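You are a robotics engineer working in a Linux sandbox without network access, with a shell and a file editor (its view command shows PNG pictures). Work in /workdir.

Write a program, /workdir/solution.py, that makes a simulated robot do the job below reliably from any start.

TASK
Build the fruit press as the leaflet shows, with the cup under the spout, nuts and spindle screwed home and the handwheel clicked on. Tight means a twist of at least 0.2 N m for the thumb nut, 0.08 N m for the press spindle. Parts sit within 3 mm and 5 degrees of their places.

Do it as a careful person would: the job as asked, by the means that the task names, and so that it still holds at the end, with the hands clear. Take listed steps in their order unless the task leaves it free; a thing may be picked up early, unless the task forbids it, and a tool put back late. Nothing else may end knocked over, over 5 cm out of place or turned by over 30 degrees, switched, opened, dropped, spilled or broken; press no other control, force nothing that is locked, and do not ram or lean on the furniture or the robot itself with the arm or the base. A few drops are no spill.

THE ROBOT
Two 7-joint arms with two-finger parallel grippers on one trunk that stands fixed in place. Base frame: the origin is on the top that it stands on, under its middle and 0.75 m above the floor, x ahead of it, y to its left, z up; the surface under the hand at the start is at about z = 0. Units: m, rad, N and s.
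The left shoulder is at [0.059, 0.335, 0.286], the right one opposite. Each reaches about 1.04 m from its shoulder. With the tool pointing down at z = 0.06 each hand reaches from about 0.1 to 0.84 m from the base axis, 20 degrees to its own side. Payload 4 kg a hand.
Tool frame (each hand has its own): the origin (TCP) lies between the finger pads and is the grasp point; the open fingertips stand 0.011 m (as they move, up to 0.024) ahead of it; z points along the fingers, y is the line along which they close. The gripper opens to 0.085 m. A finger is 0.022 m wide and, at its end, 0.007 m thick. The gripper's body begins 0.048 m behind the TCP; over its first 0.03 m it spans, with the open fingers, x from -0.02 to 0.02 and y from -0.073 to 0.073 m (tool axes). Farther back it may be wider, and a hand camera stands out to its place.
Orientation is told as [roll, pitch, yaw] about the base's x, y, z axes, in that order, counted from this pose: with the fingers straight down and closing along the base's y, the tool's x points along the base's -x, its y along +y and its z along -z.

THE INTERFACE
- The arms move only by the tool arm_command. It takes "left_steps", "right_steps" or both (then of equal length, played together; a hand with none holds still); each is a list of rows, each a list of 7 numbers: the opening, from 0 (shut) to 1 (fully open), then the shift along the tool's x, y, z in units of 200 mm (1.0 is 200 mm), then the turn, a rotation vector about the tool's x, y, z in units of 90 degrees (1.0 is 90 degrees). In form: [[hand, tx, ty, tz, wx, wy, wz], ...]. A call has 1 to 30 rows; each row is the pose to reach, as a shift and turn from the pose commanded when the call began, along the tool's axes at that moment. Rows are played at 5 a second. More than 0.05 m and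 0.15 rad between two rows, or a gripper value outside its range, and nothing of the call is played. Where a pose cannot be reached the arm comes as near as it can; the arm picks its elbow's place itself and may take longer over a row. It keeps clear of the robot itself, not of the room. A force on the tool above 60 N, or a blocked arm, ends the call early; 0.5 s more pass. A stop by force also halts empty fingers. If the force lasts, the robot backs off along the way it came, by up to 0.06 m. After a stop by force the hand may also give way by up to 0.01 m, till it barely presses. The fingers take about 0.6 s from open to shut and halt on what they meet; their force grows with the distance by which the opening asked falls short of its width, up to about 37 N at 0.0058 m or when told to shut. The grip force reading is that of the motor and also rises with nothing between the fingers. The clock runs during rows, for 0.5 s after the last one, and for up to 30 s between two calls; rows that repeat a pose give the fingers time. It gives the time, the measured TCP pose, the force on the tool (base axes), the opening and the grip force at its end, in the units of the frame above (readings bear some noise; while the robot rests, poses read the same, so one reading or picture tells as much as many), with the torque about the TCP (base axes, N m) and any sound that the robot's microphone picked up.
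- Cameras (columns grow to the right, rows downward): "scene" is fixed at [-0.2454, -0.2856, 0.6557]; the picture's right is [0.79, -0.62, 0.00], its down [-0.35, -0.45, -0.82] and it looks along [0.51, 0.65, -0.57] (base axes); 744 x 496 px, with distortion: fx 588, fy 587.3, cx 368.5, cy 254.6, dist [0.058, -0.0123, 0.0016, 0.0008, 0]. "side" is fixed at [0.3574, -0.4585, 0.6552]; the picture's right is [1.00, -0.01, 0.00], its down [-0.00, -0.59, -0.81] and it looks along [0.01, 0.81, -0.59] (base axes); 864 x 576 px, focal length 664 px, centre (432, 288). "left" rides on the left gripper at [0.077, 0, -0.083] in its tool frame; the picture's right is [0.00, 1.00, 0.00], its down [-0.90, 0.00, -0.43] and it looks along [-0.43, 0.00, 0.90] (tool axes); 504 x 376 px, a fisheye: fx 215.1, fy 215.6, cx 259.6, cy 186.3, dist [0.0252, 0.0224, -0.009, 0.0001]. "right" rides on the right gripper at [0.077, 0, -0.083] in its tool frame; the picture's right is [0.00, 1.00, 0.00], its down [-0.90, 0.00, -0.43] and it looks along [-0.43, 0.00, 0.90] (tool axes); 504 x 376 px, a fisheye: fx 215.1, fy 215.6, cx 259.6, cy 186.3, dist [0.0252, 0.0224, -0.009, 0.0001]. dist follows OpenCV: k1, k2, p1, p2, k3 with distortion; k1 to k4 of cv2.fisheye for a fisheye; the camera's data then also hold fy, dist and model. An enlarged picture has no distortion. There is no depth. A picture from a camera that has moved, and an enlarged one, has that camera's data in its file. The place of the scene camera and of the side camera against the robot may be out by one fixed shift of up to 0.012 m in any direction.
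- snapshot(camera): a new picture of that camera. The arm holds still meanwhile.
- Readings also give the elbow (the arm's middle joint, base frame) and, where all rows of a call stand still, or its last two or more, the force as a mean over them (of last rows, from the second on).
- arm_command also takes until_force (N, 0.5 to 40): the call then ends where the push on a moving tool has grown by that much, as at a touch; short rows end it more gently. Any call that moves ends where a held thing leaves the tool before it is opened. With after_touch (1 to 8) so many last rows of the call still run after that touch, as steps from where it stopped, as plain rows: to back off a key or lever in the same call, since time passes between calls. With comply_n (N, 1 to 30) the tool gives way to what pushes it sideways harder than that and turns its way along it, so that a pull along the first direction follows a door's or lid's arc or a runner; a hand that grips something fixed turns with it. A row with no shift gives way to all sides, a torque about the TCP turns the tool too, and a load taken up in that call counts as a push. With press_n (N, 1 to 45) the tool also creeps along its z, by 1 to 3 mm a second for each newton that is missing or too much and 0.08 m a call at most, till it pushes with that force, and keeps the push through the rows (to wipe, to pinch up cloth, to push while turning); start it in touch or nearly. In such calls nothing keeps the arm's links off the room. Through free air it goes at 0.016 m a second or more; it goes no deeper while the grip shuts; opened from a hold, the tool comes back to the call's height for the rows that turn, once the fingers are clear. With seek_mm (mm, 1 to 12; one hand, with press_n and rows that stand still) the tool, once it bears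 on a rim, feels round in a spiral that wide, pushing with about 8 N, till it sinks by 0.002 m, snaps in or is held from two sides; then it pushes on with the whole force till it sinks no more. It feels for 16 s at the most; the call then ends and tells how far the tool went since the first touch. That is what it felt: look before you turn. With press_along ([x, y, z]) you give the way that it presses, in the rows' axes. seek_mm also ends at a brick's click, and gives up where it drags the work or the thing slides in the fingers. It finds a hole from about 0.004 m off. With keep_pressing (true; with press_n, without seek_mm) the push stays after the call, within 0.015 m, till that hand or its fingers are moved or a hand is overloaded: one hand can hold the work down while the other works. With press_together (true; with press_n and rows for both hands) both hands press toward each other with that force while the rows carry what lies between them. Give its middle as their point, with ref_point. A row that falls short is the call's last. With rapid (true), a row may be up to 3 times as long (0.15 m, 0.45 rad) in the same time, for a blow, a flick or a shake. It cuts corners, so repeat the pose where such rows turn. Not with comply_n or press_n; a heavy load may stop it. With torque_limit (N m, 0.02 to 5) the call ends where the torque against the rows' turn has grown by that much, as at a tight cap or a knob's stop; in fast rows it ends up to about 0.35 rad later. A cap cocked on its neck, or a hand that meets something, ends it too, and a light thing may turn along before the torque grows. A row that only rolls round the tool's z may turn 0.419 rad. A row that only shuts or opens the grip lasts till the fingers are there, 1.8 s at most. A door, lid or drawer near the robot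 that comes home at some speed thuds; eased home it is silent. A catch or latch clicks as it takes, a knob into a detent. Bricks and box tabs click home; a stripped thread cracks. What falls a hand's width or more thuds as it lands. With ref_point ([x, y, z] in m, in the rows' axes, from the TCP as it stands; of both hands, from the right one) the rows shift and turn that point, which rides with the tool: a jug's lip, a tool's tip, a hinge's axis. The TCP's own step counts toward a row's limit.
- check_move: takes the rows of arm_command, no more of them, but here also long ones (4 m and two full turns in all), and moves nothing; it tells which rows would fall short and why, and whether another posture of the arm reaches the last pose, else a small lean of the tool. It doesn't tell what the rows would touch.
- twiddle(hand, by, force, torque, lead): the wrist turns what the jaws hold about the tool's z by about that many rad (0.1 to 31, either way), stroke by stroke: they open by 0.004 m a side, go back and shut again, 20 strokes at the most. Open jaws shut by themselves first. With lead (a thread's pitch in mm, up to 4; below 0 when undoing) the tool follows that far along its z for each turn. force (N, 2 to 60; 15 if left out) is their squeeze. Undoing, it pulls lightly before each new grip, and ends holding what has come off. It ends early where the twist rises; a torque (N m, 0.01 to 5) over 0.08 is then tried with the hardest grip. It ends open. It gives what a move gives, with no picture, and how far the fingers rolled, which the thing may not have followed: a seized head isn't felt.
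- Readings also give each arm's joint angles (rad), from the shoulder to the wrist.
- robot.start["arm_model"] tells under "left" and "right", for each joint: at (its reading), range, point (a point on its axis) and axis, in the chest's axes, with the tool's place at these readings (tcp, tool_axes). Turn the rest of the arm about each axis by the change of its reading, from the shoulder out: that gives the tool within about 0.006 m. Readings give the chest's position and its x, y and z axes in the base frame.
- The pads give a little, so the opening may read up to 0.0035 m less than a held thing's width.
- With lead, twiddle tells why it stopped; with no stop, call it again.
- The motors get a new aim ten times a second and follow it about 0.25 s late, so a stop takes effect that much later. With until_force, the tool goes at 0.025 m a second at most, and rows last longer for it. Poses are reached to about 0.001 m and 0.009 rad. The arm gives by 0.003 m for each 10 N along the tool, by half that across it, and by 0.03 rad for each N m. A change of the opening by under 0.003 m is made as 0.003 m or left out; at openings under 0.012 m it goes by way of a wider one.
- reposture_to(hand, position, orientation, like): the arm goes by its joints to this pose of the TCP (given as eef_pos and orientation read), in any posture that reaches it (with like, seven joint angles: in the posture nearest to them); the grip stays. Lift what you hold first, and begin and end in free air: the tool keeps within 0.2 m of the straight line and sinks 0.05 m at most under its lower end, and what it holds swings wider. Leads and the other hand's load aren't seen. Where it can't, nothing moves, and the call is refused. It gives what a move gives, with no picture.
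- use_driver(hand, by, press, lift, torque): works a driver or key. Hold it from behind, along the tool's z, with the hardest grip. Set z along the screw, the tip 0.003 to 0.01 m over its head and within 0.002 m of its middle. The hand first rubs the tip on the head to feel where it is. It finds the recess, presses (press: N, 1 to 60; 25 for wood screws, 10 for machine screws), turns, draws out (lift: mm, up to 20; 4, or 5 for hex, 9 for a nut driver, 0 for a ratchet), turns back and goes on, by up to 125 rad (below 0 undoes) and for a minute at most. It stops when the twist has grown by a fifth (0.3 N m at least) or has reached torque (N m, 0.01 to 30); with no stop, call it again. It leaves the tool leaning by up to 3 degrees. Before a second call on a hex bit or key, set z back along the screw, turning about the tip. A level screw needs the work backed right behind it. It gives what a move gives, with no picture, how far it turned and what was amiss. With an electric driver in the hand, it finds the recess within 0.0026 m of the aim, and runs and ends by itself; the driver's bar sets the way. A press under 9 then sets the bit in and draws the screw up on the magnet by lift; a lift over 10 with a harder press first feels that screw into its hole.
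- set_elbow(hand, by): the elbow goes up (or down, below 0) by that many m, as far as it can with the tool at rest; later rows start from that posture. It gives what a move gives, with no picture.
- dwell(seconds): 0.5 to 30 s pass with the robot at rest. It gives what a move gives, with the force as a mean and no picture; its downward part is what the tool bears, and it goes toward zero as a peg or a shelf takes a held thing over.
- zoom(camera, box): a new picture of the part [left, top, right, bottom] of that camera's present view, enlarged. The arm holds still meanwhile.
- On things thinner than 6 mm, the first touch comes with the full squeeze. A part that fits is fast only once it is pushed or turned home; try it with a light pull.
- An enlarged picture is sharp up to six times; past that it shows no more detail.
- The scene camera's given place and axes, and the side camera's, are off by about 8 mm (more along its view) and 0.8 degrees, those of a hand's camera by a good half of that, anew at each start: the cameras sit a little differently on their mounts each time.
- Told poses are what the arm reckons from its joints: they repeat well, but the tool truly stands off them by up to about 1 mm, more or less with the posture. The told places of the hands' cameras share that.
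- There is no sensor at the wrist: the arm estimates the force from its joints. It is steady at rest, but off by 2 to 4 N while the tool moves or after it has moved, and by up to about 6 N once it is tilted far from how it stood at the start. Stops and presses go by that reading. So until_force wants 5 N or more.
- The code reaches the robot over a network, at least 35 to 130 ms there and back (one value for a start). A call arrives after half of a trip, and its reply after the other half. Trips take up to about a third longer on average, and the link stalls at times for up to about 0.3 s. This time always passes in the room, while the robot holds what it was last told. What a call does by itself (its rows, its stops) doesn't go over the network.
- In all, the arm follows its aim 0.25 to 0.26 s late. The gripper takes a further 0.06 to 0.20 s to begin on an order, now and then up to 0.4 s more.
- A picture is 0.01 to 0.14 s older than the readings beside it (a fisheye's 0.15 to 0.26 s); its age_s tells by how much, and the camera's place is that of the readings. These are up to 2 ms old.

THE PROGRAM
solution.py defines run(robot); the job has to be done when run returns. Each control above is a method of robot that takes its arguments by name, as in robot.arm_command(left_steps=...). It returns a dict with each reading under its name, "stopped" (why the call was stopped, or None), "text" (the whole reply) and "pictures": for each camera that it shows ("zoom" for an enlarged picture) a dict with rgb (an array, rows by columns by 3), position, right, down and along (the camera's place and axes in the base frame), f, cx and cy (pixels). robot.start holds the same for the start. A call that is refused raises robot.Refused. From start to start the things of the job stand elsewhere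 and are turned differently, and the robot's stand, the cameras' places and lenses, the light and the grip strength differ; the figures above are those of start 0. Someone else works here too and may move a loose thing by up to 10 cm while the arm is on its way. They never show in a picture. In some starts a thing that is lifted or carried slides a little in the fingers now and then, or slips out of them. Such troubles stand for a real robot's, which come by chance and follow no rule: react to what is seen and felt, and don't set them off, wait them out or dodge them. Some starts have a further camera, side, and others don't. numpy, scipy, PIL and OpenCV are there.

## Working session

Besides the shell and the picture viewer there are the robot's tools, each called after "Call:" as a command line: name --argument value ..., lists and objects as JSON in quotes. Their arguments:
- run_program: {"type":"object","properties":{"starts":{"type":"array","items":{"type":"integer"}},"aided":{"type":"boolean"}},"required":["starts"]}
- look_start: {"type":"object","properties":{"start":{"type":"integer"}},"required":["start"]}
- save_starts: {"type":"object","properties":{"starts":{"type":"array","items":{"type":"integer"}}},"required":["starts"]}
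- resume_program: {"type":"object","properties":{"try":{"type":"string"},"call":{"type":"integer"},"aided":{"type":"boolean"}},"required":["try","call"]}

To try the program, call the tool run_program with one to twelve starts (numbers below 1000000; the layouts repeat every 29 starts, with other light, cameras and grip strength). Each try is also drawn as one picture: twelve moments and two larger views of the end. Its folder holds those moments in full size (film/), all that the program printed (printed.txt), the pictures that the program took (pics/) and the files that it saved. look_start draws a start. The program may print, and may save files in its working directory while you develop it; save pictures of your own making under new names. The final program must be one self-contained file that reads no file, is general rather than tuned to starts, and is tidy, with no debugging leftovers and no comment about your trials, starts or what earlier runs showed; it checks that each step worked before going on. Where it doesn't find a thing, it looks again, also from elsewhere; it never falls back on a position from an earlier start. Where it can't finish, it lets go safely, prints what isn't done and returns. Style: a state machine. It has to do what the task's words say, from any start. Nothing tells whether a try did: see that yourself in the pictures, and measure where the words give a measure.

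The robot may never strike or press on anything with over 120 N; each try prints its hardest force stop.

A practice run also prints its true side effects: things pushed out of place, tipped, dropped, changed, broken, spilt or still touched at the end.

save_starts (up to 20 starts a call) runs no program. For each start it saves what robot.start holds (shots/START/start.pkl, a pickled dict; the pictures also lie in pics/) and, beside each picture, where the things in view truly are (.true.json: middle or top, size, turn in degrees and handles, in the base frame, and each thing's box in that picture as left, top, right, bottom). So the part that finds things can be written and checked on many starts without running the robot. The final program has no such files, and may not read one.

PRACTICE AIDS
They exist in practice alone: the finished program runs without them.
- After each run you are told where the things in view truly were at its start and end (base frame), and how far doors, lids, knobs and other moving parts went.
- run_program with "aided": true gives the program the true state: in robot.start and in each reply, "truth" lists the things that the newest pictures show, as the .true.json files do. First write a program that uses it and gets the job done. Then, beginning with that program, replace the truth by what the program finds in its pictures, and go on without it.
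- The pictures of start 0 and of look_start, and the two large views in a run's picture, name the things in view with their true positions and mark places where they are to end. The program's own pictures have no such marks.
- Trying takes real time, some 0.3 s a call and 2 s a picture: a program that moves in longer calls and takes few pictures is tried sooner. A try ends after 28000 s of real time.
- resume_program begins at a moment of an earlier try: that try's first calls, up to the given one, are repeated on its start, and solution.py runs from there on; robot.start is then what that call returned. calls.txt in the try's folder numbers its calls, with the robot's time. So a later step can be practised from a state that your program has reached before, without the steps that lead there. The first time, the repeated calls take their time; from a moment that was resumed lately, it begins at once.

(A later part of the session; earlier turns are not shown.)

```bash
cd /workdir; cat src/g_search.py
```

```text
# --------------------------------------------------------------------------------------- search

COARSE, FINE = (6, 4, 3, 2, 1.5, 1, 0.7), (3, 2, 1.5, 1, 0.7)
ANYHOW, ON_TABLE, LOOSE = (6, 6, 6, 10, 10, 10), (8, 8, 0.5, 0.1, 0.1, 6), (3, 3, 2, 3, 3, 3)
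LEVEL, STEADY, SEATED = (5, 5, 0.5, 0.1, 0.1, 4), (1.5, 1.5, 0.1, 0.03, 0.03, 1), (3, 3, 0.8, 3, 3, 3)
IN_HAND = (1.5, 1.5, 0.5, 0.8, 0.8, 2.5)
FAINT, CONVINCING, FAIR, PLAIN = 0.42, 0.55, 0.68, 0.8


def grid(middle, radius, step):
    """Points on a level disc."""
    ticks = np.arange(-radius, radius + step / 2, step)
    offsets = np.stack(np.meshgrid(ticks, ticks, 0.0), -1).reshape(-1, 3)
    return middle + offsets[norm(offsets, axis=1) <= radius]


def tint_around(shape, views, places, known=()):
    """The share of a shape's tint in the pictures about each place; where known bodies explain it, it counts less."""
    total, count = np.zeros((2, len(places)))
    for view in views:
        pixels = view.project(places)
        shown = view.inside(pixels, 0)
        if shown.any():
            size = int(min(1.2 * shape.radius * view.scale_at(places[shown].mean(0)), 400)) + 1
            columns, rows = np.int32(pixels[shown]).T
            total[shown] += cv2.blur(view.tinted(*shape.tints) * (1 - 0.7 * view.silhouette(known)), (size, size))[rows, columns]
            count[shown] += 1
    return total / np.maximum(count, 1)


def tint_share(shape, pose, views, others):
    """How much of what the views show of a shape has its tint."""
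    points, tinted = apply(pose, shape.inner), []
    for view in views:
        shown = points[view.shows(points) & ~hidden(points, view.eye, [view.gripper, *others])]
        tinted.extend(view.tinted(*shape.tints)[tuple(np.int32(view.project(shown)).T[::-1])])
    return (sum(tinted) + 1.5) / (len(tinted) + 3)


def judge(kind, pose, views, doubt, reaches, others, plane=np.eye(4)):
    """Fits a thing to the views; returns how well they show it by its edges and its tint, and its pose.

    Grey things mirror other tints. An underside has few edges, and so has to fit better.
    """
    shape = kind.shape
    views = [view for view in views if view.shows(apply(pose, shape.inner)).sum() > 10]
    if not views:
        return 0.0, pose
    pose, share = fit(shape, pose, views, doubt, reaches, others, plane)
    tinted = tint_share(shape, pose, views, others) / (0.5 if "grey" in shape.tints else 0.75)
    return share * np.sqrt(min(tinted, 1)) - 0.06 * (pose[2, 2] < -0.5 and not kind.reversible), pose


def exposure(shape, pose, views, others):
    """How much of a shape the views have in sight."""
    points = apply(pose, shape.edges[::3, :3])
    return np.any([view.shows(points) & ~hidden(points, view.eye, [view.gripper, *others]) for view in views], 0).mean()


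def crowding(shape, pose, views, others):
    """How much of what the views show right round a shape is neither the table nor a known thing."""
    strange = []
    for view in views:
        if view.shows(apply(pose, shape.centre)):
            gaps = cv2.distanceTransform(np.uint8(~view.silhouette([(shape, pose)])), cv2.DIST_L2, 3) / view.scale_at(pose[:3, 3])
            strange.extend(~view.tinted("wood", "oak")[(abs(gaps - 7) < 3) & ~view.silhouette([view.gripper, *others])])
    return sum(strange) / max(len(strange), 1)


def likely_poses(shape, views, places, attitudes, slack, apart, most=6):
    """The few places and attitudes, no two alike, at which the views best show a shape's edges."""
    if not len(places):
        return []
    attitudes, shortlist, found = np.array(attitudes), [], []
    for k, support in enumerate(edge_support(shape, views, places, attitudes @ shift(*-shape.centre), slack)):
        shortlist += [(support[at], k, at) for at in np.argsort(-support)[:20 + 2000 // len(attitudes)] if support[at] > 0.4]
    for _, k, at in sorted(shortlist, reverse=True):
        if all(norm(places[at] - place) > apart or (attitudes[k] * attitude).sum() < 2 + 2 * np.cos(np.radians(25)) for place, attitude in found):
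            found.append((places[at], attitudes[k]))
            if len(found) == most:
                break
    return [shift(*place) @ attitude @ shift(*-shape.centre) for place, attitude in found]


def poses_near(kind, pose, views, plane, spread):
    """Likely poses of a thing that has shifted by up to the spread and turned a little within a plane."""
    axes, shape = frame(axes=plane[:3, :3]), kind.shape
    spins = kind.symmetry == ROUND and abs(pose[:3, 2] @ plane[:3, 2]) > 0.99
    angles = [0] if spins else np.linspace(-24, 24, 2 * int(shape.radius / 6) + 3)
    attitudes = [axes @ turn("z", angle) @ axes.T @ frame(axes=pose[:3, :3]) for angle in angles]
    step = 1 + spread / 42
    return likely_poses(shape, views, apply(pose, shape.centre) + apply(axes, grid(0, spread, step)), attitudes, 0.9 * step, 2.7 * step)


def slack_for(shape):
    """How coarsely (mm) the table may be searched for a shape."""
    return float(np.clip(shape.radius / 18, 2.2, 9))


def on_map(view, image, z):
    """A picture, as it falls on the map's cells at a height; 0 outside it."""
    lens = np.array([[view.focal, 0, view.middle[0]], [0, view.focal, view.middle[1]], [0, 0, 1]])
    cells = np.array([[0, MAP_CELL, MAP_ORIGIN[0]], [MAP_CELL, 0, MAP_ORIGIN[1]], [0, 0, z], [0, 0, 1]])
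    return cv2.warpPerspective(np.uint8(image), lens @ inv(view.camera)[:3] @ cells, MAP_SIZE[::-1], flags=cv2.INTER_NEAREST | cv2.WARP_INVERSE_MAP)


class Table:
    """What is known of the table: the things on it, its walls, and the heights of whatever else stands there."""

    ROBOT_ROWS, TALLEST = int((140 - MAP_ORIGIN[0]) / MAP_CELL), 160

    def __init__(self):
        self.things, self.lost, self.refuted = [], [], []
        self.corner, self.wood = np.zeros(2), np.zeros(MAP_SIZE, int)
        self.clutter = np.full(MAP_SIZE, 260, np.float32)
        self.clutter[:self.ROBOT_ROWS] = 0

    def all(self, kind):
        return [thing for thing in self.things if thing.kind is kind]

    def around(self, thing, pose):
        """The other bodies that are near a thing, if it stands at a pose with all that it carries."""
        change, middle = pose @ inv(thing.pose), apply(pose, thing.kind.shape.centre)
        others = [Thing(other.kind, change @ other.pose) if other.rides_on(thing) else other for other in self.things if other is not thing]
        near = [other.body for other in others if norm((other.middle - middle)[:2]) < other.kind.shape.radius + thing.kind.shape.radius + 60]
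        return [*near, (CLAMP, shift()), (COLUMNS, shift())]

    def move(self, thing, pose):
        change = pose @ inv(thing.pose)
        for other in self.things:
            if other is thing or other.rides_on(thing):
                other.pose = change @ other.pose

    def put(self, thing, pose, on=None):
        self.lost.remove(thing)
        self.things.append(thing)
        thing.pose, thing.on = pose, on

    def lose(self, thing):
        self.things.remove(thing)
        self.lost.append(thing)
        thing.on = None

    def refute(self, thing):
        self.refuted.append(Thing(thing.kind, thing.pose))

    def refutations(self, kind, pose):
        return sum(other.kind is kind and other.is_at(pose, 8, 20) for other in self.refuted)

    def heights(self, without=()):
        return np.maximum(self.clutter, height_map([(CLAMP, shift()), *(thing.body for thing in self.things if thing not in without)]))

    def find_walls(self, views):
        """The walls stand where the wood ends, ahead and on the left."""
        self.wood += sum(np.array([0, -1, 1])[on_map(view, 1 + view.tinted("wood"), 0)] for view in views)
        cells = np.argwhere(cv2.morphologyEx(np.uint8(self.wood > 0), cv2.MORPH_OPEN, np.ones((15, 15))))
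        if len(cells):
            self.corner = MAP_ORIGIN + MAP_CELL * cells.max(0) - 5

    def find_leaflets(self, views):
        """A leaflet stands where no view shows wood within its footprint, and some show wood before and beside it."""
        bare = functools.reduce(np.maximum, (on_map(view, view.tinted("wood"), 0) for view in views))
        pattern = np.ones((50, 190), np.float32)
        pattern[10:, 10:-10] = -0.7
        scores = cv2.filter2D(np.float32(bare), -1, pattern / (pattern > 0).sum(), anchor=(95, 10), borderType=cv2.BORDER_CONSTANT)
        scores[cells_of(self.corner - 120)[0]:] = 0
        while scores.max() > 0.55:
            row, column = np.unravel_index(scores.argmax(), MAP_SIZE)
            scores[:, max(column - 170, 0):column + 170] = 0
            self.things.append(Thing(LEAFLET, shift(*MAP_ORIGIN + MAP_CELL * np.array([row - 1, column]))))

    def map_clutter(self, views):
        """Keeps as clutter the space through which no view sees the table or a known thing."""
        beyond, bodies = np.ones(MAP_SIZE, bool), [thing.body for thing in self.things]
        beyond[tuple(slice(cell) for cell in cells_of(self.corner - 10))] = False
        verdicts = []
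        for view in views:
            pixels = np.stack(np.meshgrid(*map(np.arange, view.rgb.shape[1::-1])), -1)
            rays = np.dstack([(pixels - view.middle) / view.focal, np.ones(pixels.shape[:2])]) @ view.camera[:3, :3].T
            ground = view.eye - rays * view.eye[2] / rays[..., 2:]
            clear = view.tinted("wood") | beyond[cells_of(ground)] | ndimage.maximum_filter(view.silhouette(bodies), 15)
            verdicts.append((1 + clear) * ~view.silhouette([view.gripper]))
        self.clutter[:] = 0
        for z in range(10, self.TALLEST + 1, 10):
            taken = functools.reduce(np.maximum, (on_map(view, verdict, z) for view, verdict in zip(views, verdicts))) == 1
            self.clutter[cv2.morphologyEx(np.uint8(taken), cv2.MORPH_OPEN, np.ones((3, 3))) > 0] = z + 10 if z < self.TALLEST else 2 * z
        self.clutter[:self.ROBOT_ROWS] = 0

    def match(self, thing, views, doubt, reaches, plane=np.eye(4), spread=21.0, lookalikes=False, leaning=False, slides=()):
        """How well the views show a thing at or near its known pose, and where; its lookalikes, a lean and some slides may be tried too."""
        def rate(pose, reaches, doubt=doubt):
            return judge(thing.kind, pose, views, doubt, reaches, self.around(thing, pose), plane)

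        def better(match, rivals, margin=0.04, toll=0.0):
            """A rival has to be better by a margin, and by a toll for each mm and degree that it is farther off."""
            return max([match, *rivals], key=lambda rival: rival[0] - margin * (rival is not match) - toll * sum(thing.distance_from(rival[1])))

        match = rate(thing.pose, reaches)
        if match[0] < PLAIN or (slides and not thing.is_at(match[1], 1.5, 1.5)):
            guesses = [shift(*slide) @ thing.pose for slide in slides] + poses_near(thing.kind, thing.pose, views, plane, spread)
            match = better(match, [rate(pose, FINE) for pose in guesses], toll=0.17 / spread)
        if match[0] < PLAIN and leaning:
            match = better(match, [rate(thing.pose @ turn(axis, lean), COARSE, ANYHOW) for axis in "xy" for lean in (10, -10)], margin=0.15)
        return better(match, [rate(match[1] @ change, COARSE) for change in thing.kind.lookalikes if lookalikes])

    def rate(self, thing, poses, views, doubt, slack):
        """Pairs of merit and pose for some guesses at where a lost thing is."""
        found, reaches = [], [reach for reach in (14, 8, 5, 3, 2) if reach < 2.5 * slack]
        for pose in poses:
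            others = self.around(thing, pose)
            merit, pose = judge(thing.kind, pose, views, doubt, reaches, others)
            points = apply(pose, thing.kind.shape.inner)
            buried = np.any([points[:, 2] < -2, *(shape.distances(apply(inv(at), points)) < -2 for shape, at in others)], 0).mean()
            merit *= min(exposure(thing.kind.shape, pose, views, others) / 0.7, 1)
            found.append((merit - buried - 0.35 * crowding(thing.kind.shape, pose, views, others), pose))
        return found

    def search_table(self, thing, rests, views, middle, radius):
        """Where a thing may lie on the table within a radius."""
        kind, shape, found = thing.kind, thing.kind.shape, []
        slack, taken = slack_for(shape), height_map([other.body for other in self.things])
        for rest in rests:
            lying = kind.resting(rest)
            places = grid(np.r_[middle[:2], apply(lying, shape.centre)[2]], radius, 1.3 * slack)
            places = places[(taken[cells_of(places)] == 0) & (places[:, :2] < self.corner - 15).all(1)]
            fill = (height_map([(shape, lying)])[cells_of(grid(0, 0.68 * shape.radius, 2))] > 0).mean()
            places = places[tint_around(shape, views, places) > 0.45 * fill]
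            period = 360 / kind.symmetry if abs(rest[2, 2]) > 0.99 else 360
            yaws = np.linspace(0, period, int(np.radians(period) * shape.radius / (2.4 * slack)) + 1, endpoint=False)
            poses = likely_poses(shape, views, places, [turn("z", yaw) @ rest for yaw in yaws], slack, 7 * slack)
            found += self.rate(thing, poses, views, ON_TABLE, slack)
        return found

    def search_scans(self, thing, rests, scans):
        """Where a thing may lie on the table; a match counts by how well the other lookouts bear it out."""
        shape, found = thing.kind.shape, []
        matches = [match for views in scans for match in self.search_table(thing, rests, views, (340, views[0].eye[1]), 420)]
        for merit, pose in sorted(matches, key=itemgetter(0), reverse=True)[:12]:
            others = self.around(thing, pose)
            merits = [self.rate(thing, [pose], views, ON_TABLE, slack_for(shape))[0][0] for views in scans if exposure(shape, pose, views, others) > 0.7]
            found.append(((merit + np.median(merits + [merit / 2] * (len(merits) < 2))) / 2, pose))
        return found

    def search_above(self, thing, views, middle, radius):
        """Where a thing may lie within a radius in any attitude, also on or against other things; on a leaflet there are only drawings."""
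        kind, shape = thing.kind, thing.kind.shape
        slack = float(np.clip(shape.radius / 12, 2.4, 8))
        places = np.concatenate([grid(np.r_[middle[:2], z], radius, 1.4 * slack) for z in np.arange(4, 230, 1.4 * slack)])
        leaflets = self.all(LEAFLET)
        tops = ndimage.maximum_filter(self.heights(without=leaflets), int(2 * shape.radius / MAP_CELL))
        tops[height_map([leaflet.body for leaflet in leaflets]) > 0] = -shape.radius
        places = places[places[:, 2] < tops[cells_of(places)] + 0.7 * shape.radius]
        attitudes = [attitude for attitude in attitudes_of(np.degrees(2.6 * slack / shape.radius), 360 / kind.symmetry)
                     if attitude[2, 2] > -0.1 or not kind.reversible]
        tints = tint_around(shape, views, places, [other.body for other in self.things if other.kind.shape.tints == shape.tints])
        best = np.argsort(-tints)[:int(1e7 / len(attitudes))]
        places = places[best[tints[best] > 0.1]]
        matches = self.rate(thing, likely_poses(shape, views, places, attitudes, slack, 3 * slack, 20), views, ANYHOW, slack)
        again = [pose @ change for _, pose in sorted(matches, key=itemgetter(0))[-3:] for change in (np.eye(4), *kind.lookalikes)]
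        return matches + self.rate(thing, again, views, ANYHOW, 3)

    def trust(self, thing, match):
        """A match counts for less far from both the stand and the thing's last place, and each time that it was refuted."""
        merit, pose = match
        remote = sum(max(min(norm((pose - known.pose)[:2, 3]) for known in (thing, stand)) - 400, 0) for stand in self.all(STAND))
        return merit - remote / 1500 - 0.12 * self.refutations(thing.kind, pose)

    def adopt(self, thing, matches):
        """Gives a lost thing the pose of its best match, if that convinces; returns whether it does."""
        best = max(matches, key=lambda match: self.trust(thing, match), default=None)
        if not best or self.trust(thing, best) < CONVINCING:
            return False
        self.put(thing, best[1])
        blots, count = ndimage.label(self.clutter)
        covered = ndimage.mean(ndimage.maximum_filter(height_map([thing.body]) > 0, 21), blots, range(count + 1))
        self.clutter[(covered > 0.7)[blots]] = 0
        return True

    def find(self, thing, views, middle, radius):
        """Looks for a lost thing in some views of one place."""
        matches = self.search_table(thing, thing.kind.rests + thing.kind.tilts, views, middle, radius)
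        matches += self.rate(thing, [thing.pose], views, LOOSE, 3)
        if all(self.trust(thing, match) < PLAIN for match in matches):
            matches += self.search_above(thing, views, middle, radius)
        return self.adopt(thing, matches)

    def review(self, views, middle):
        """Checks the things in sight about a place, fixtures first and then from the top down.

        A fixture that has moved takes along what it carries. Staves that the hoop binds need no check.
        """
        near = [thing for thing in self.things if norm((thing.middle - middle)[:2]) < 130 + thing.kind.shape.radius / 2]
        for thing in sorted(near, key=lambda thing: (bool(thing.kind.pinches), -thing.bottom)):
            fixture = not thing.kind.pinches
            bound = thing.kind is STAVE and any(hoop.on and hoop.on is thing.on for hoop in self.all(HOOP))
            in_sight = 0 if bound or thing.kind is LEAFLET else exposure(*thing.body, views, self.around(thing, thing.pose))
            if in_sight < 0.35:
                continue
            spread = 110 if fixture else 4 if thing.on else 12
            match = self.match(thing, views, LEVEL if fixture else LOOSE, COARSE, spread=spread, leaning=not fixture)
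            merit, pose = self.trust(thing, match), match[1]
            askew = merit > (FAIR if thing.on else PLAIN) and norm(apply(inv(thing.pose) @ pose, (0, 0, 2 * thing.kind.shape.centre[2]))[:2]) > 5.5
            if fixture:
                if merit > CONVINCING and not thing.is_at(pose, 2.5, 1.5):
                    self.move(thing, pose)
            elif merit > FAINT and not askew and thing.is_at(pose, 8, max(7, 300 / thing.kind.shape.radius)):
                continue
            elif merit > PLAIN or askew:
                thing.pose, thing.on = pose, None
            elif in_sight > 0.7 or not thing.on:
                self.refute(thing)
                self.lose(thing)
```

```bash
cd /workdir; cat src/i_builder.py | head -330
```

```text
# -------------------------------------------------------------------------------- state machine

LOOKOUTS = [("left", 440, 100), ("left", 255, 290), ("left", 440, 500), ("left", 255, 700), ("right", 255, -80), ("right", 440, -300), ("right", 255, -520)]
INVENTORY = [STAND, PAN, FULL_RACK, *[STAVE] * 6, YOKE, HOOP, PLUNGER, HOLDER, CUP, WHEEL, NUT, NUT, SPINDLE]
ATTEMPTS, SEARCHES, PUSHES, SETBACKS = 16, 4, 3, 40


class State(Enum):
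    SURVEY = auto()
    CALIBRATE = auto()
    TAKE_STOCK = auto()
    CHOOSE = auto()
    REVIEW = auto()
    SEARCH = auto()
    PUSH = auto()
    APPROACH = auto()
    GRIP = auto()
    CARRY = auto()
    SEAT = auto()
    PUT_DOWN = auto()
    CHECK = auto()
    SCREW = auto()
    PRESS = auto()
    RECOVER = auto()
    FINISH = auto()


class Builder:
    """The state machine: each state is the method of its name, which returns the next state."""

    def __init__(self, robot):
        self.robot, self.table, self.steps = robot, Table(), leaflet_steps()
        self.hands = {side: Hand(robot, side) for side in SHOULDERS}
        self.hand, self.parked = self.hands["left"], set()
        self.scans, self.doubts = [], []
        self.surveyed = self.clicked = False
        self.setbacks = self.searches = self.reviews = 0
        self.stand = self.step = self.part = self.transfer = self.way_out = self.place = self.hold = self.first_hold = None

    def run(self):
        state = State.SURVEY
        while state:
            try:
                state = getattr(self, state.name.lower())()
            except (Setback, self.robot.Refused) as setback:
                print(f"{state.name.lower()}: {setback}")
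                self.setbacks += 1
                if state is State.FINISH:
                    break
                if isinstance(setback, Slipped):
                    self.hand.held_width, self.part.pose = None, self.hand.tool @ self.hold
                    self.table.lose(self.part)
                state = State.RECOVER if self.setbacks < SETBACKS else State.FINISH
        undone = [step.name for step in self.steps if not step.done]
        print("Not done: " + ", ".join(undone) if undone else "The fruit press is built.")

    # Moving

    def space(self):
        held = [self.part] if self.hand.held_width else []
        return Space(self.table.heights(without=held), self.table.corner, {side: hand.joints for side, hand in self.hands.items()})

    def skin(self):
        skin = hand_skin(self.hand.gap)
        return np.r_[skin, apply(self.hold, self.part.kind.shape.skin)] if self.hand.held_width else skin

    def travel(self, joints):
        """Takes the working arm to a posture; returns whether there is a clear way."""
        hand = self.hand
        route = next(self.space().routes(hand.side, hand.joints, joints, self.skin()), None)
        if route is None:
            return False
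        self.parked.discard(hand.side)
        rise, postures = route
        if rise:
            hand.move(raised(hand.aim, rise), settle=0)
        for station in postures:
            start = hand.joints
            pieces = int((abs(station - start) / (0.9, 0.9, 0.9, 0.9, 0.9, 0.9, 2.5)).max()) + 1
            for piece in range(1, pieces + 1):
                hand.swing(start + (station - start) * piece / pieces)
        if abs(postures[-1] - joints).max() > 0.01:
            hand.move(forward(hand.side, joints)[2])
        return True

    def reach(self, tool):
        """Takes the working hand to a pose; returns whether it has room there and on the way."""
        found = self.space().reach(self.hand.side, tool, self.skin())
        return bool(found) and found[1] > -3 and self.travel(found[0])

    def go(self, *tools):
        """Takes the working hand to the first of some poses that it can reach."""
        if not any(map(self.reach, tools)):
            raise Setback("the hand has no room where it is to go")

    def park(self, side):
        if side not in self.parked:
            self.hand = self.hands[side]
            if not self.travel(PARKED):
                raise Setback("there is no clear way for the arm")
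            self.parked.add(side)

    def use(self, side):
        """Works with one hand from now on, with the other arm out of its way."""
        self.park("right" if side == "left" else "left")
        self.hand = self.hands[side]
        return self.hand

    def bring(self, tools, sides, opening, room=3):
        """Brings a hand, opened as asked, to whichever of some poses with their costs is easiest; returns whether it could.

        tools gives the poses for an arm.
        """
        space, options = self.space(), []
        space.postures = dict.fromkeys(SHOULDERS, PARKED)
        for side in sides:
            for cost, tool in tools(side):
                found = space.reach(side, tool, hand_skin(opening))
                if found and found[1] > room:
                    options.append((cost + strain(found[0]) - min(found[1], 20) + 2 * (side != self.hand.side), side, found[0]))
        for _, side, joints in sorted(options, key=itemgetter(0))[:2]:
            self.use(side).set_opening(opening)
            if self.travel(joints):
                return True
        return False

    def face(self, point, yaw, distance, sides, opening=FULL_OPENING):
        """Points a hand's camera at a point from one side; returns whether it could."""
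        tools = []
        for pitch in (0, -12, 12, 24):
            camera = pointing(yaw, pitch) @ CAMERA_MOUNT
            tools.append((abs(pitch) / 6, shift(*point) @ frame(axes=camera[:3, :3]) @ shift(z=-distance) @ inv(CAMERA_MOUNT)))
        return self.bring(lambda side: tools, sides, opening, room=18)

    # Seeing

    def scan(self):
        """Pictures the whole table from above."""
        self.scans = []
        for side, x, y in LOOKOUTS:
            camera = pointing(180, (440 - x) / 20) @ CAMERA_MOUNT
            camera[:3, 3] = x, y, 650 - x / 4
            if y < self.table.corner[1] - 110:
                self.use(side).set_opening(FULL_OPENING)
                if self.reach(camera @ inv(CAMERA_MOUNT)):
                    self.scans.append(self.hand.look_about())
                    if not self.surveyed:
                        self.table.find_walls(self.scans[-1])

    def discover(self, thing, rests):
        """Looks for a lost thing in the scans; returns whether it is there. Faint matches get a closer look later."""
        table = self.table
        matches = table.search_scans(thing, rests, self.scans)
        if not table.adopt(thing, matches):
            for match in matches:
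                if self.surveyed and table.trust(thing, match) > FAINT:
                    self.doubt(apply(match[1], thing.kind.shape.centre))
            return False
        if thing.kind is FULL_RACK:
            thing.kind = RACK
            for stave, slot in zip([other for other in table.lost if other.kind is STAVE], RACK_SLOTS):
                table.put(stave, thing.pose @ slot, thing)
        return True

    def measure(self, thing, doubt, reaches, view=None, least=CONVINCING, **options):
        """Looks at a thing and corrects its pose; returns whether it is there."""
        view = view or self.hand.look(thing.middle, thing.kind.shape.radius + reaches[0] + 10)
        merit, pose = self.table.match(thing, [view], doubt, reaches, **options)
        if merit > least:
            self.table.move(thing, pose)
        return merit > least

    def missing(self, thing):
        self.table.refute(thing)
        raise Setback(f"the {thing.kind.name} is not where it seemed to be")

    def measure_held(self):
        """Sees how the part sits in the fingers, where it can only slide and turn between the pads."""
        tool, part = self.hand.tool, self.part
        for _ in range(3):
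            view = self.hand.look(apply(tool @ self.hold, part.kind.shape.centre), part.kind.shape.radius + 14)
            part.pose = tool @ self.first_hold
            self.measure(part, IN_HAND, COARSE[1:], view, plane=tool @ turn("x", 90), slides=[way * tool[:3, 2] for way in range(3, 16, 3)])
            self.hold = inv(tool) @ part.pose
            if part.is_at(tool @ self.first_hold, 2.5, 3):
                break
            self.first_hold = self.hold

    def measure_base(self):
        """Looks at where the step's part is to go; returns whether its base is there, which it is taken to be if the hand hides it."""
        if self.hand.held_width:
            self.part.pose = self.hand.tool @ self.hold
        base, before = self.base, self.base.pose
        place = (before @ self.step.place)[:3, 3]
        view = self.hand.look(np.r_[place[:2], (place[2] + before[2, 3]) / 2 + 10], self.step.focus)
        if len(Matches(view, *base.body, 1, [view.gripper, *self.table.around(base, before)]).points) < 16:
            return True
        there = self.measure(base, STEADY, FINE, view, least=FAINT)
        if base.on and not base.is_at(before, 6, 7):
            base.on = None
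            raise Setback(f"the {base.kind.name} has left its place")
        return there

    def doubt(self, point):
        """Has a place looked at from all sides before the work goes on."""
        if all(norm(point[:2] - other[:2]) > 70 for other in self.doubts):
            self.doubts.append(np.r_[point[:2], 90 if norm(point[:2] - self.stand.middle[:2]) < 120 else 25])
        return State.CHOOSE

    # Keeping track

    @property
    def base(self):
        """What the present step's part goes on."""
        return next((step.part for step in self.steps if step.kind is self.step.base), self.stand)

    @property
    def goal(self):
        """Where the held part is to come to rest."""
        return self.base.pose @ self.place if self.transfer.final else self.transfer.goal

    def leans_in_slot(self):
        """Whether the part is a stave with its foot in its slot, so that it is worth trying to set it upright there."""
        part, step = self.part, self.step
        low = part.bottom < (self.base.pose @ step.place)[2, 3] + 4.5
        return part.kind is STAVE and self.transfer.final and low and part.is_at(self.goal, 9, 16) and step.attempts < ATTEMPTS / 2

    def is_stuck(self):
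        """Whether the part lies low where no hand has a grip for it, or where grips have failed, so that a push is worth a try."""
        part, step = self.part, self.step
        failures = sum(part.is_at(failed.source, 15, 30) for failed in step.failures if failed.pinch in part.kind.pinches)
        return part.bottom < 12 and not part.on and step.pushes < PUSHES and (failures > 1 or not self.transfer)

    def loose_parts(self):
        placed = [step.part for step in self.steps]
        return [thing for thing in self.table.things if thing.kind.pinches and thing not in placed]

    def next_step(self):
        """The first step that is not done, after taking back those whose part has left its place."""
        for step in self.steps:
            if step.part and not step.part.on:
                step.part, step.done = None, False
        return next((step for step in self.steps if not step.done), None)

    def complete(self, how):
        step = self.step
        step.done, step.part.pose = True, self.base.pose @ step.place
        print(f"{step.name}: {how}")
        following = self.next_step()
        return self.doubt(self.stand.middle) if following is None or following.kind is HOOP else State.CHOOSE

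    def errands(self, goal):
        """What may be moved for the present step, the most wanted first: parts with their goal, or with None to put them aside."""
        step, loose = self.step, self.loose_parts()
        placed = [other for other in self.steps if other.part]
        later = [other.part for other in self.steps[self.steps.index(step):] if other.part]
        on_top = [other.part for other in placed if other.kind is placed[-1].kind and not other.perch]
        strays = [part for part in loose if not part.on and part.bottom > 6 and norm((part.middle - self.stand.middle)[:2]) < 130]
        strays.sort(key=lambda part: -part.middle[2])
        if later and later[-1].kind is not step.kind:
            return [(part, None) for part in strays + on_top if part.kind is not step.kind]
        wanted = strays or sorted(
            (part for part in loose if part.kind is step.kind), key=lambda part: (bool(part.on), norm(part.middle - goal[:3, 3])))
        if not wanted:
            return []

        def gap(part):
            if part in later and not strays:
                return norm((part.middle - goal[:3, 3])[:2])
            return wanted[0].kind.shape.distances(apply(inv(wanted[0].pose) @ part.pose, part.kind.shape.skin)).min()

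        in_the_way = sorted((part for part in loose + (on_top if strays else later) if part not in wanted and gap(part) < 50), key=gap)
        return [(part, goal if part.kind is step.kind else None) for part in wanted] + [(part, None) for part in in_the_way]

    # The states

    def survey(self):
        table = self.table
        table.things, table.lost = [], [Thing(kind, shift()) for kind in INVENTORY]
        self.stand = table.lost[0]
        for hand in self.hands.values():
            hand.lens.error = np.zeros(6)
        if not self.setbacks:
            table.find_walls([self.hand.look(apply(self.hand.tool @ CAMERA_MOUNT, (0, 0, 100)), 110)])
        self.scan()
        table.find_leaflets(sum(self.scans, []))
        if not self.discover(self.stand, STAND.rests):
            raise Setback("the stand is not to be seen")
        table.map_clutter(sum(self.scans, []))
        return State.CALIBRATE

    def calibrate(self):
        stand = self.stand
        for side in ("right", "left"):
            hand, views, finger_views = self.use(side), [], []
            for yaw, distance, opening in ((60, 330, 85), (140, 410, 50), (220, 330, 20), (300, 410, 85)):
                if self.face(apply(stand.pose, (15, 0, 60)), bearing(side, stand.pose) + yaw + 25 * self.setbacks, distance, [side], opening):
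                    views.append(hand.look(stand.middle, 150))
                hand.set_opening(opening)
                finger_views.append(hand.look(apply(hand.tool, (11, 0, 0)), opening / 2 + 22))
            for _ in range(2):
                stand.pose = calibrate(hand.lens, finger_views, STAND.shape, stand.pose, views)
                _, pose = self.table.match(stand, views, LEVEL, FINE, lookalikes=True) if views else (0, stand.pose)
                stand.pose = flat(*pose[:2, 3], yaw_of(pose))
            if any(judge(STAND, stand.pose, [view], STEADY, FINE, [])[0] < CONVINCING for view in views):
                self.missing(stand)
        return State.TAKE_STOCK

    def take_stock(self):
        table = self.table
        table.things = [self.stand]
        table.find_leaflets(sum(self.scans, []))
        for thing in table.lost:
            thing.pose = self.stand.pose
        for thing in table.lost[:]:
            if thing.kind is not STAVE:
                self.discover(thing, thing.kind.rests[:1])
        table.map_clutter(sum(self.scans, []))
        self.surveyed = True
        return State.CHOOSE

    def choose(self):
        if self.doubts:
            return State.REVIEW
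        if not any(thing.kind.pinches for thing in self.table.lost):
            self.searches = 0
        elif self.searches < SEARCHES:
            return State.SEARCH
```

```bash
cd /workdir; cat src/i_builder.py | tail -n +331; cat src_run.py
```

```text
        step = self.step = self.next_step()
        if step is None or step.attempts > ATTEMPTS:
            return State.FINISH
        place = self.base.pose @ step.place
        step.part = step.part or next((part for part in self.loose_parts() if part.kind is step.kind and part.sits_at(place, step.perch)), None)
        step.attempts += 1
        if step.part:
            step.part.on = self.base
            return State.SCREW if step.lead else State.PRESS if step.perch else self.complete("in place")
        errands = self.errands(raised(place, step.perch))
        plans = ((part, Planner(self.table, part, step.failures, step.daring).best(goal)) for part, goal in errands)
        wanted = errands[0][0] if errands else next((part for part in self.loose_parts() if part.kind is step.kind), None)
        self.part, self.transfer = next((plan for plan in plans if plan[1]), (wanted, None))
        self.way_out = self.part and self.is_stuck() and Planner(self.table, self.part).push()
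        if self.way_out:
            return State.PUSH
        if not self.transfer:
            step.attempts, step.daring = step.attempts + 2, step.daring + 9
            raise Setback(f"no hand can take the {step.kind.name} to its place")
        self.part.pose, self.place = self.transfer.source, inv(self.base.pose) @ self.transfer.goal
        return State.APPROACH

    def review(self):
        point, views = self.doubts.pop(0), []
        self.reviews += 1
        for yaw in 47 * self.reviews + np.array([0, 120, 240]):
            if any(self.face(point, yaw + change, 400, SHOULDERS) for change in (0, 35, -35)):
                views.append(self.hand.look(point, 190))
        if views:
            self.table.review(views, point)
            for thing in self.table.lost[:]:
                if thing.kind.pinches:
                    self.table.find(thing, views, point, 210)
        return State.CHOOSE

    def search(self):
        """Looks for the lost parts all over the table, and every other time about the things that hide most."""
        print("looking for the " + ", the ".join(thing.kind.name for thing in self.table.lost))
        self.searches += 1
        if self.searches % 2:
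            self.scan()
            for thing in self.table.lost[:]:
                if thing in self.table.lost:
                    self.discover(thing, thing.kind.rests + thing.kind.tilts)
        else:
            for thing in [self.stand, *self.table.all(RACK), *self.table.lost]:
                self.doubt(thing.middle)
        return State.CHOOSE

    def push(self):
        side, tool, way = self.way_out
        hand, part = self.use(side), self.part
        self.step.pushes += 1
        hand.set_opening(0)
        self.go(raised(tool, 70), raised(tool, 140))
        hand.home_in(raised(tool, part.top + 10))
        if not hand.feel(tool):
            hand.feel(shift(*way) @ tool, force=15)
            part.pose = shift(*hand.tool[:2, 3] - tool[:2, 3]) @ part.pose
            hand.move(shift(*-5 * way / norm(way)) @ hand.aim)
        hand.rise(70)
        return self.doubt(part.middle)

    def approach(self):
        hand, part = self.use(self.transfer.side), self.part
        hand.set_opening(self.transfer.pinch.opening)
        ready = part.pose @ self.transfer.grip @ shift(z=-Planner.BACK_OFF)
        self.go(*(raised(ready, height) for height in (max(25, 125 - ready[2, 3]), 70, 140)))
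        if not self.measure(part, LEVEL, COARSE, lookalikes=True):
            self.missing(part)
        return State.GRIP if part.is_at(self.transfer.source, 6, 8) else State.CHOOSE

    def grip(self):
        """Glare can spoil the close look, so a part that it has missed before is taken as the approach saw it."""
        hand, part, pinch, grip = self.hand, self.part, self.transfer.pinch, self.transfer.grip
        ready = grip @ shift(z=-Planner.BACK_OFF)
        hand.home_in(part.pose @ ready)
        if not self.measure(part, LEVEL, FINE) and not self.table.refutations(part.kind, part.pose):
            self.missing(part)
        if not part.is_at(self.transfer.source, 8, 10):
            hand.rise(50)
            return State.CHOOSE
        hand.home_in(part.pose @ ready)
        hand.feel(hand.aim @ shift(z=Planner.BACK_OFF))
        if norm(hand.tool[:3, 3] - (part.pose @ grip)[:3, 3]) > 4:
            raise Setback(f"the fingers met something on their way round the {part.kind.name}")
        hand.set_opening(0)
        if not hand.holds(pinch.width):
            hand.set_opening(pinch.opening)
            self.table.refute(part)
            raise Setback(f"the fingers did not close on the {part.kind.name}")
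        hand.held_width, part.on = hand.gap, None
        self.hold = self.first_hold = twist(untwist(inv(hand.tool) @ part.pose @ grip) * (1, 0, 1, 0, 1, 0)) @ inv(grip)
        if self.leans_in_slot():
            part.pose = part.nearest(self.goal)
            hand.feel(part.pose @ inv(self.hold), pace=2)
            return State.CHECK
        beside = ndimage.maximum_filter(self.table.heights(without=[part]), 3)[cells_of(apply(part.pose, part.kind.shape.skin))]
        if beside.max() > part.top + 20:
            hand.feel(part.pose @ ready)
        if hand.feel(raised(hand.aim, np.clip(beside.max() - part.bottom + 12, 35, 90)), force=25):
            part.pose = hand.tool @ self.hold
            hand.set_opening(pinch.opening)
            raise Setback(f"the {part.kind.name} is caught")
        return State.CARRY

    def carry(self):
        self.measure_held()
        self.go(raised(self.goal, self.step.hover - self.step.perch + 30 if self.transfer.final else 25) @ inv(self.hold))
        return State.SEAT if self.transfer.final else State.PUT_DOWN

    def seat(self):
        hand, step = self.hand, self.step
        hover = step.hover - step.perch

        def shortfall():
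            return (hand.tool @ self.hold)[2, 3] - self.goal[2, 3] - step.drop

        if not self.measure_base():
            raise Setback(f"the {step.base.name} is not where it was")
        for attempt in range(3):
            self.measure_held()
            hand.home_in(raised(self.goal, hover) @ inv(self.hold))
            self.measure_base()
            self.measure_held()
            hand.home_in(raised(self.goal, hover) @ inv(self.hold))
            hand.feel(raised(hand.aim, (step.drop or -3) - hover), force=8, pace=3)
            if 4 < shortfall() < (hover if attempt else hover - 14):
                hand.play([hand.aim] * 4, press_n=9, seek_mm=4, press_along=(-hand.aim[2, :3]).tolist())
            if shortfall() < 4:
                self.part.pose = raised(hand.tool @ self.hold, -step.drop - shortfall())
                return State.CHECK
            hand.rise(hover - step.drop - shortfall() + 5)
        raise Setback(f"the {step.name} does not go into its place")

    def put_down(self):
        hand = self.hand
        self.measure_held()
        if not hand.feel(raised(self.goal, 12) @ inv(self.hold)):
            hand.feel(raised(hand.aim, -17), force=6, pace=2.5)
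        self.part.pose = self.goal
        return State.CHECK

    def check(self):
        hand, part, final = self.hand, self.part, self.transfer.final
        hand.set_opening(self.transfer.pinch.opening)
        if not final:
            hand.move(hand.aim @ shift(z=-20), pace=8)
        hand.rise(45)
        if not self.measure(part, SEATED if final else LEVEL, COARSE, leaning=final):
            self.missing(part)
        return self.doubt(part.middle) if final and not part.sits_at(self.goal) else State.CHOOSE

    def screw(self):
        step, part = self.step, self.step.part
        pinch = part.kind.pinches[0]
        height = pinch.grip(0, pinch.reach)[2, 3]

        def over(side, lift=0.0):
            """The tool at the end of a stroke."""
            return shift(*part.middle[:2], part.bottom + height + lift) @ pointing(bearing(side, part.pose) + 90)

        if not self.bring(lambda side: [(0, over(side, 45))], SHOULDERS, pinch.opening):
            raise Setback(f"no hand reaches the {step.name}")
        hand, side = self.hand, self.hand.side
        self.measure_base()
        if not self.measure(part, SEATED, FINE):
            raise Setback(f"the {step.name} is not where it was")
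        hand.home_in(over(side, 22))
        self.measure(part, SEATED, FINE)
        hand.home_in(over(side))
        tight = False
        for _ in range(int(2 * step.perch / step.lead) + 8):
            rolls = np.arange(yaw_of(inv(over(side)) @ hand.aim), -180, -23)
            hand.play([over(side) @ turn("z", roll) for roll in (*rolls, -180, -180)])
            stopped = hand.call("twiddle", hand=side, by=np.pi, lead=step.lead, torque=step.torque)
            hand.opening, tight = hand.gap, stopped and "twist" in hand.reply["stopped"]
            self.measure(part, (0.3, 0.3, 3, 0.3, 0.3, 0.1), FINE)
            if stopped:
                break
        hand.rise(45)
        self.measure_base()
        if not (self.measure(part, LOOSE, FINE) and tight and part.sits_at(self.base.pose @ step.place)):
            raise Setback(f"the {step.name} is not home and tight")
        return self.complete("screwed home")

    def press(self):
        step, part = self.step, self.step.part
        cap = apply(part.pose, (0, 0, 18 + fingertip(0)))
        if not self.bring(lambda side: [(0, shift(*cap) @ shift(z=35) @ pointing(yaw)) for yaw in range(0, 360, 30)], SHOULDERS, 0):
            raise Setback(f"no hand reaches the {step.name}")
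        hand = self.hand
        hand.home_in(frame(cap + (0, 0, 8), hand.aim[:3, :3]))
        hand.feel(raised(hand.aim, -14), force=8, pace=3)
        hand.play([hand.aim] * 12, press_n=min(27 + 3 * step.attempts, 45))
        self.clicked |= bool(hand.reply.get("heard"))
        hand.rise(40)
        hand.set_opening(FULL_OPENING)
        self.measure_base()
        place = self.base.pose @ step.place
        if not (self.measure(part, LOOSE, FINE) and part.sits_at(place) and (self.clicked or part.is_at(place, 1.2, 5))):
            raise Setback(f"the {step.name} has not clicked on")
        return self.complete("clicked on")

    def recover(self):
        """Backs off, puts a held part aside, and has the place of the setback looked at."""
        hand = self.hand
        if hand.tool[2, 3] < 300:
            hand.rise(40)
        if not self.surveyed:
            return State.SURVEY
        self.doubt(hand.tool[:3, 3] if hand.held_width or not self.part else self.part.middle)
        if self.transfer:
            self.step.failures.append(self.transfer)
        if not hand.held_width:
            return State.CHOOSE
        spot = Planner(self.table, self.part).aside(self.transfer, self.hold, hand.tool[:3, 3])
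        self.transfer = replace(self.transfer, goal=self.transfer.source if spot is None else spot, final=False)
        return State.CARRY

    def finish(self):
        hand = self.hand
        if hand.held_width:
            hand.feel(raised(hand.aim, -hand.tool[2, 3]), force=6)
            hand.set_opening(self.transfer.pinch.opening)
            hand.rise(50)
        for side in (hand.side, *SHOULDERS):
            self.park(side)
        return None

def run(robot):
    Builder(robot).run()
```

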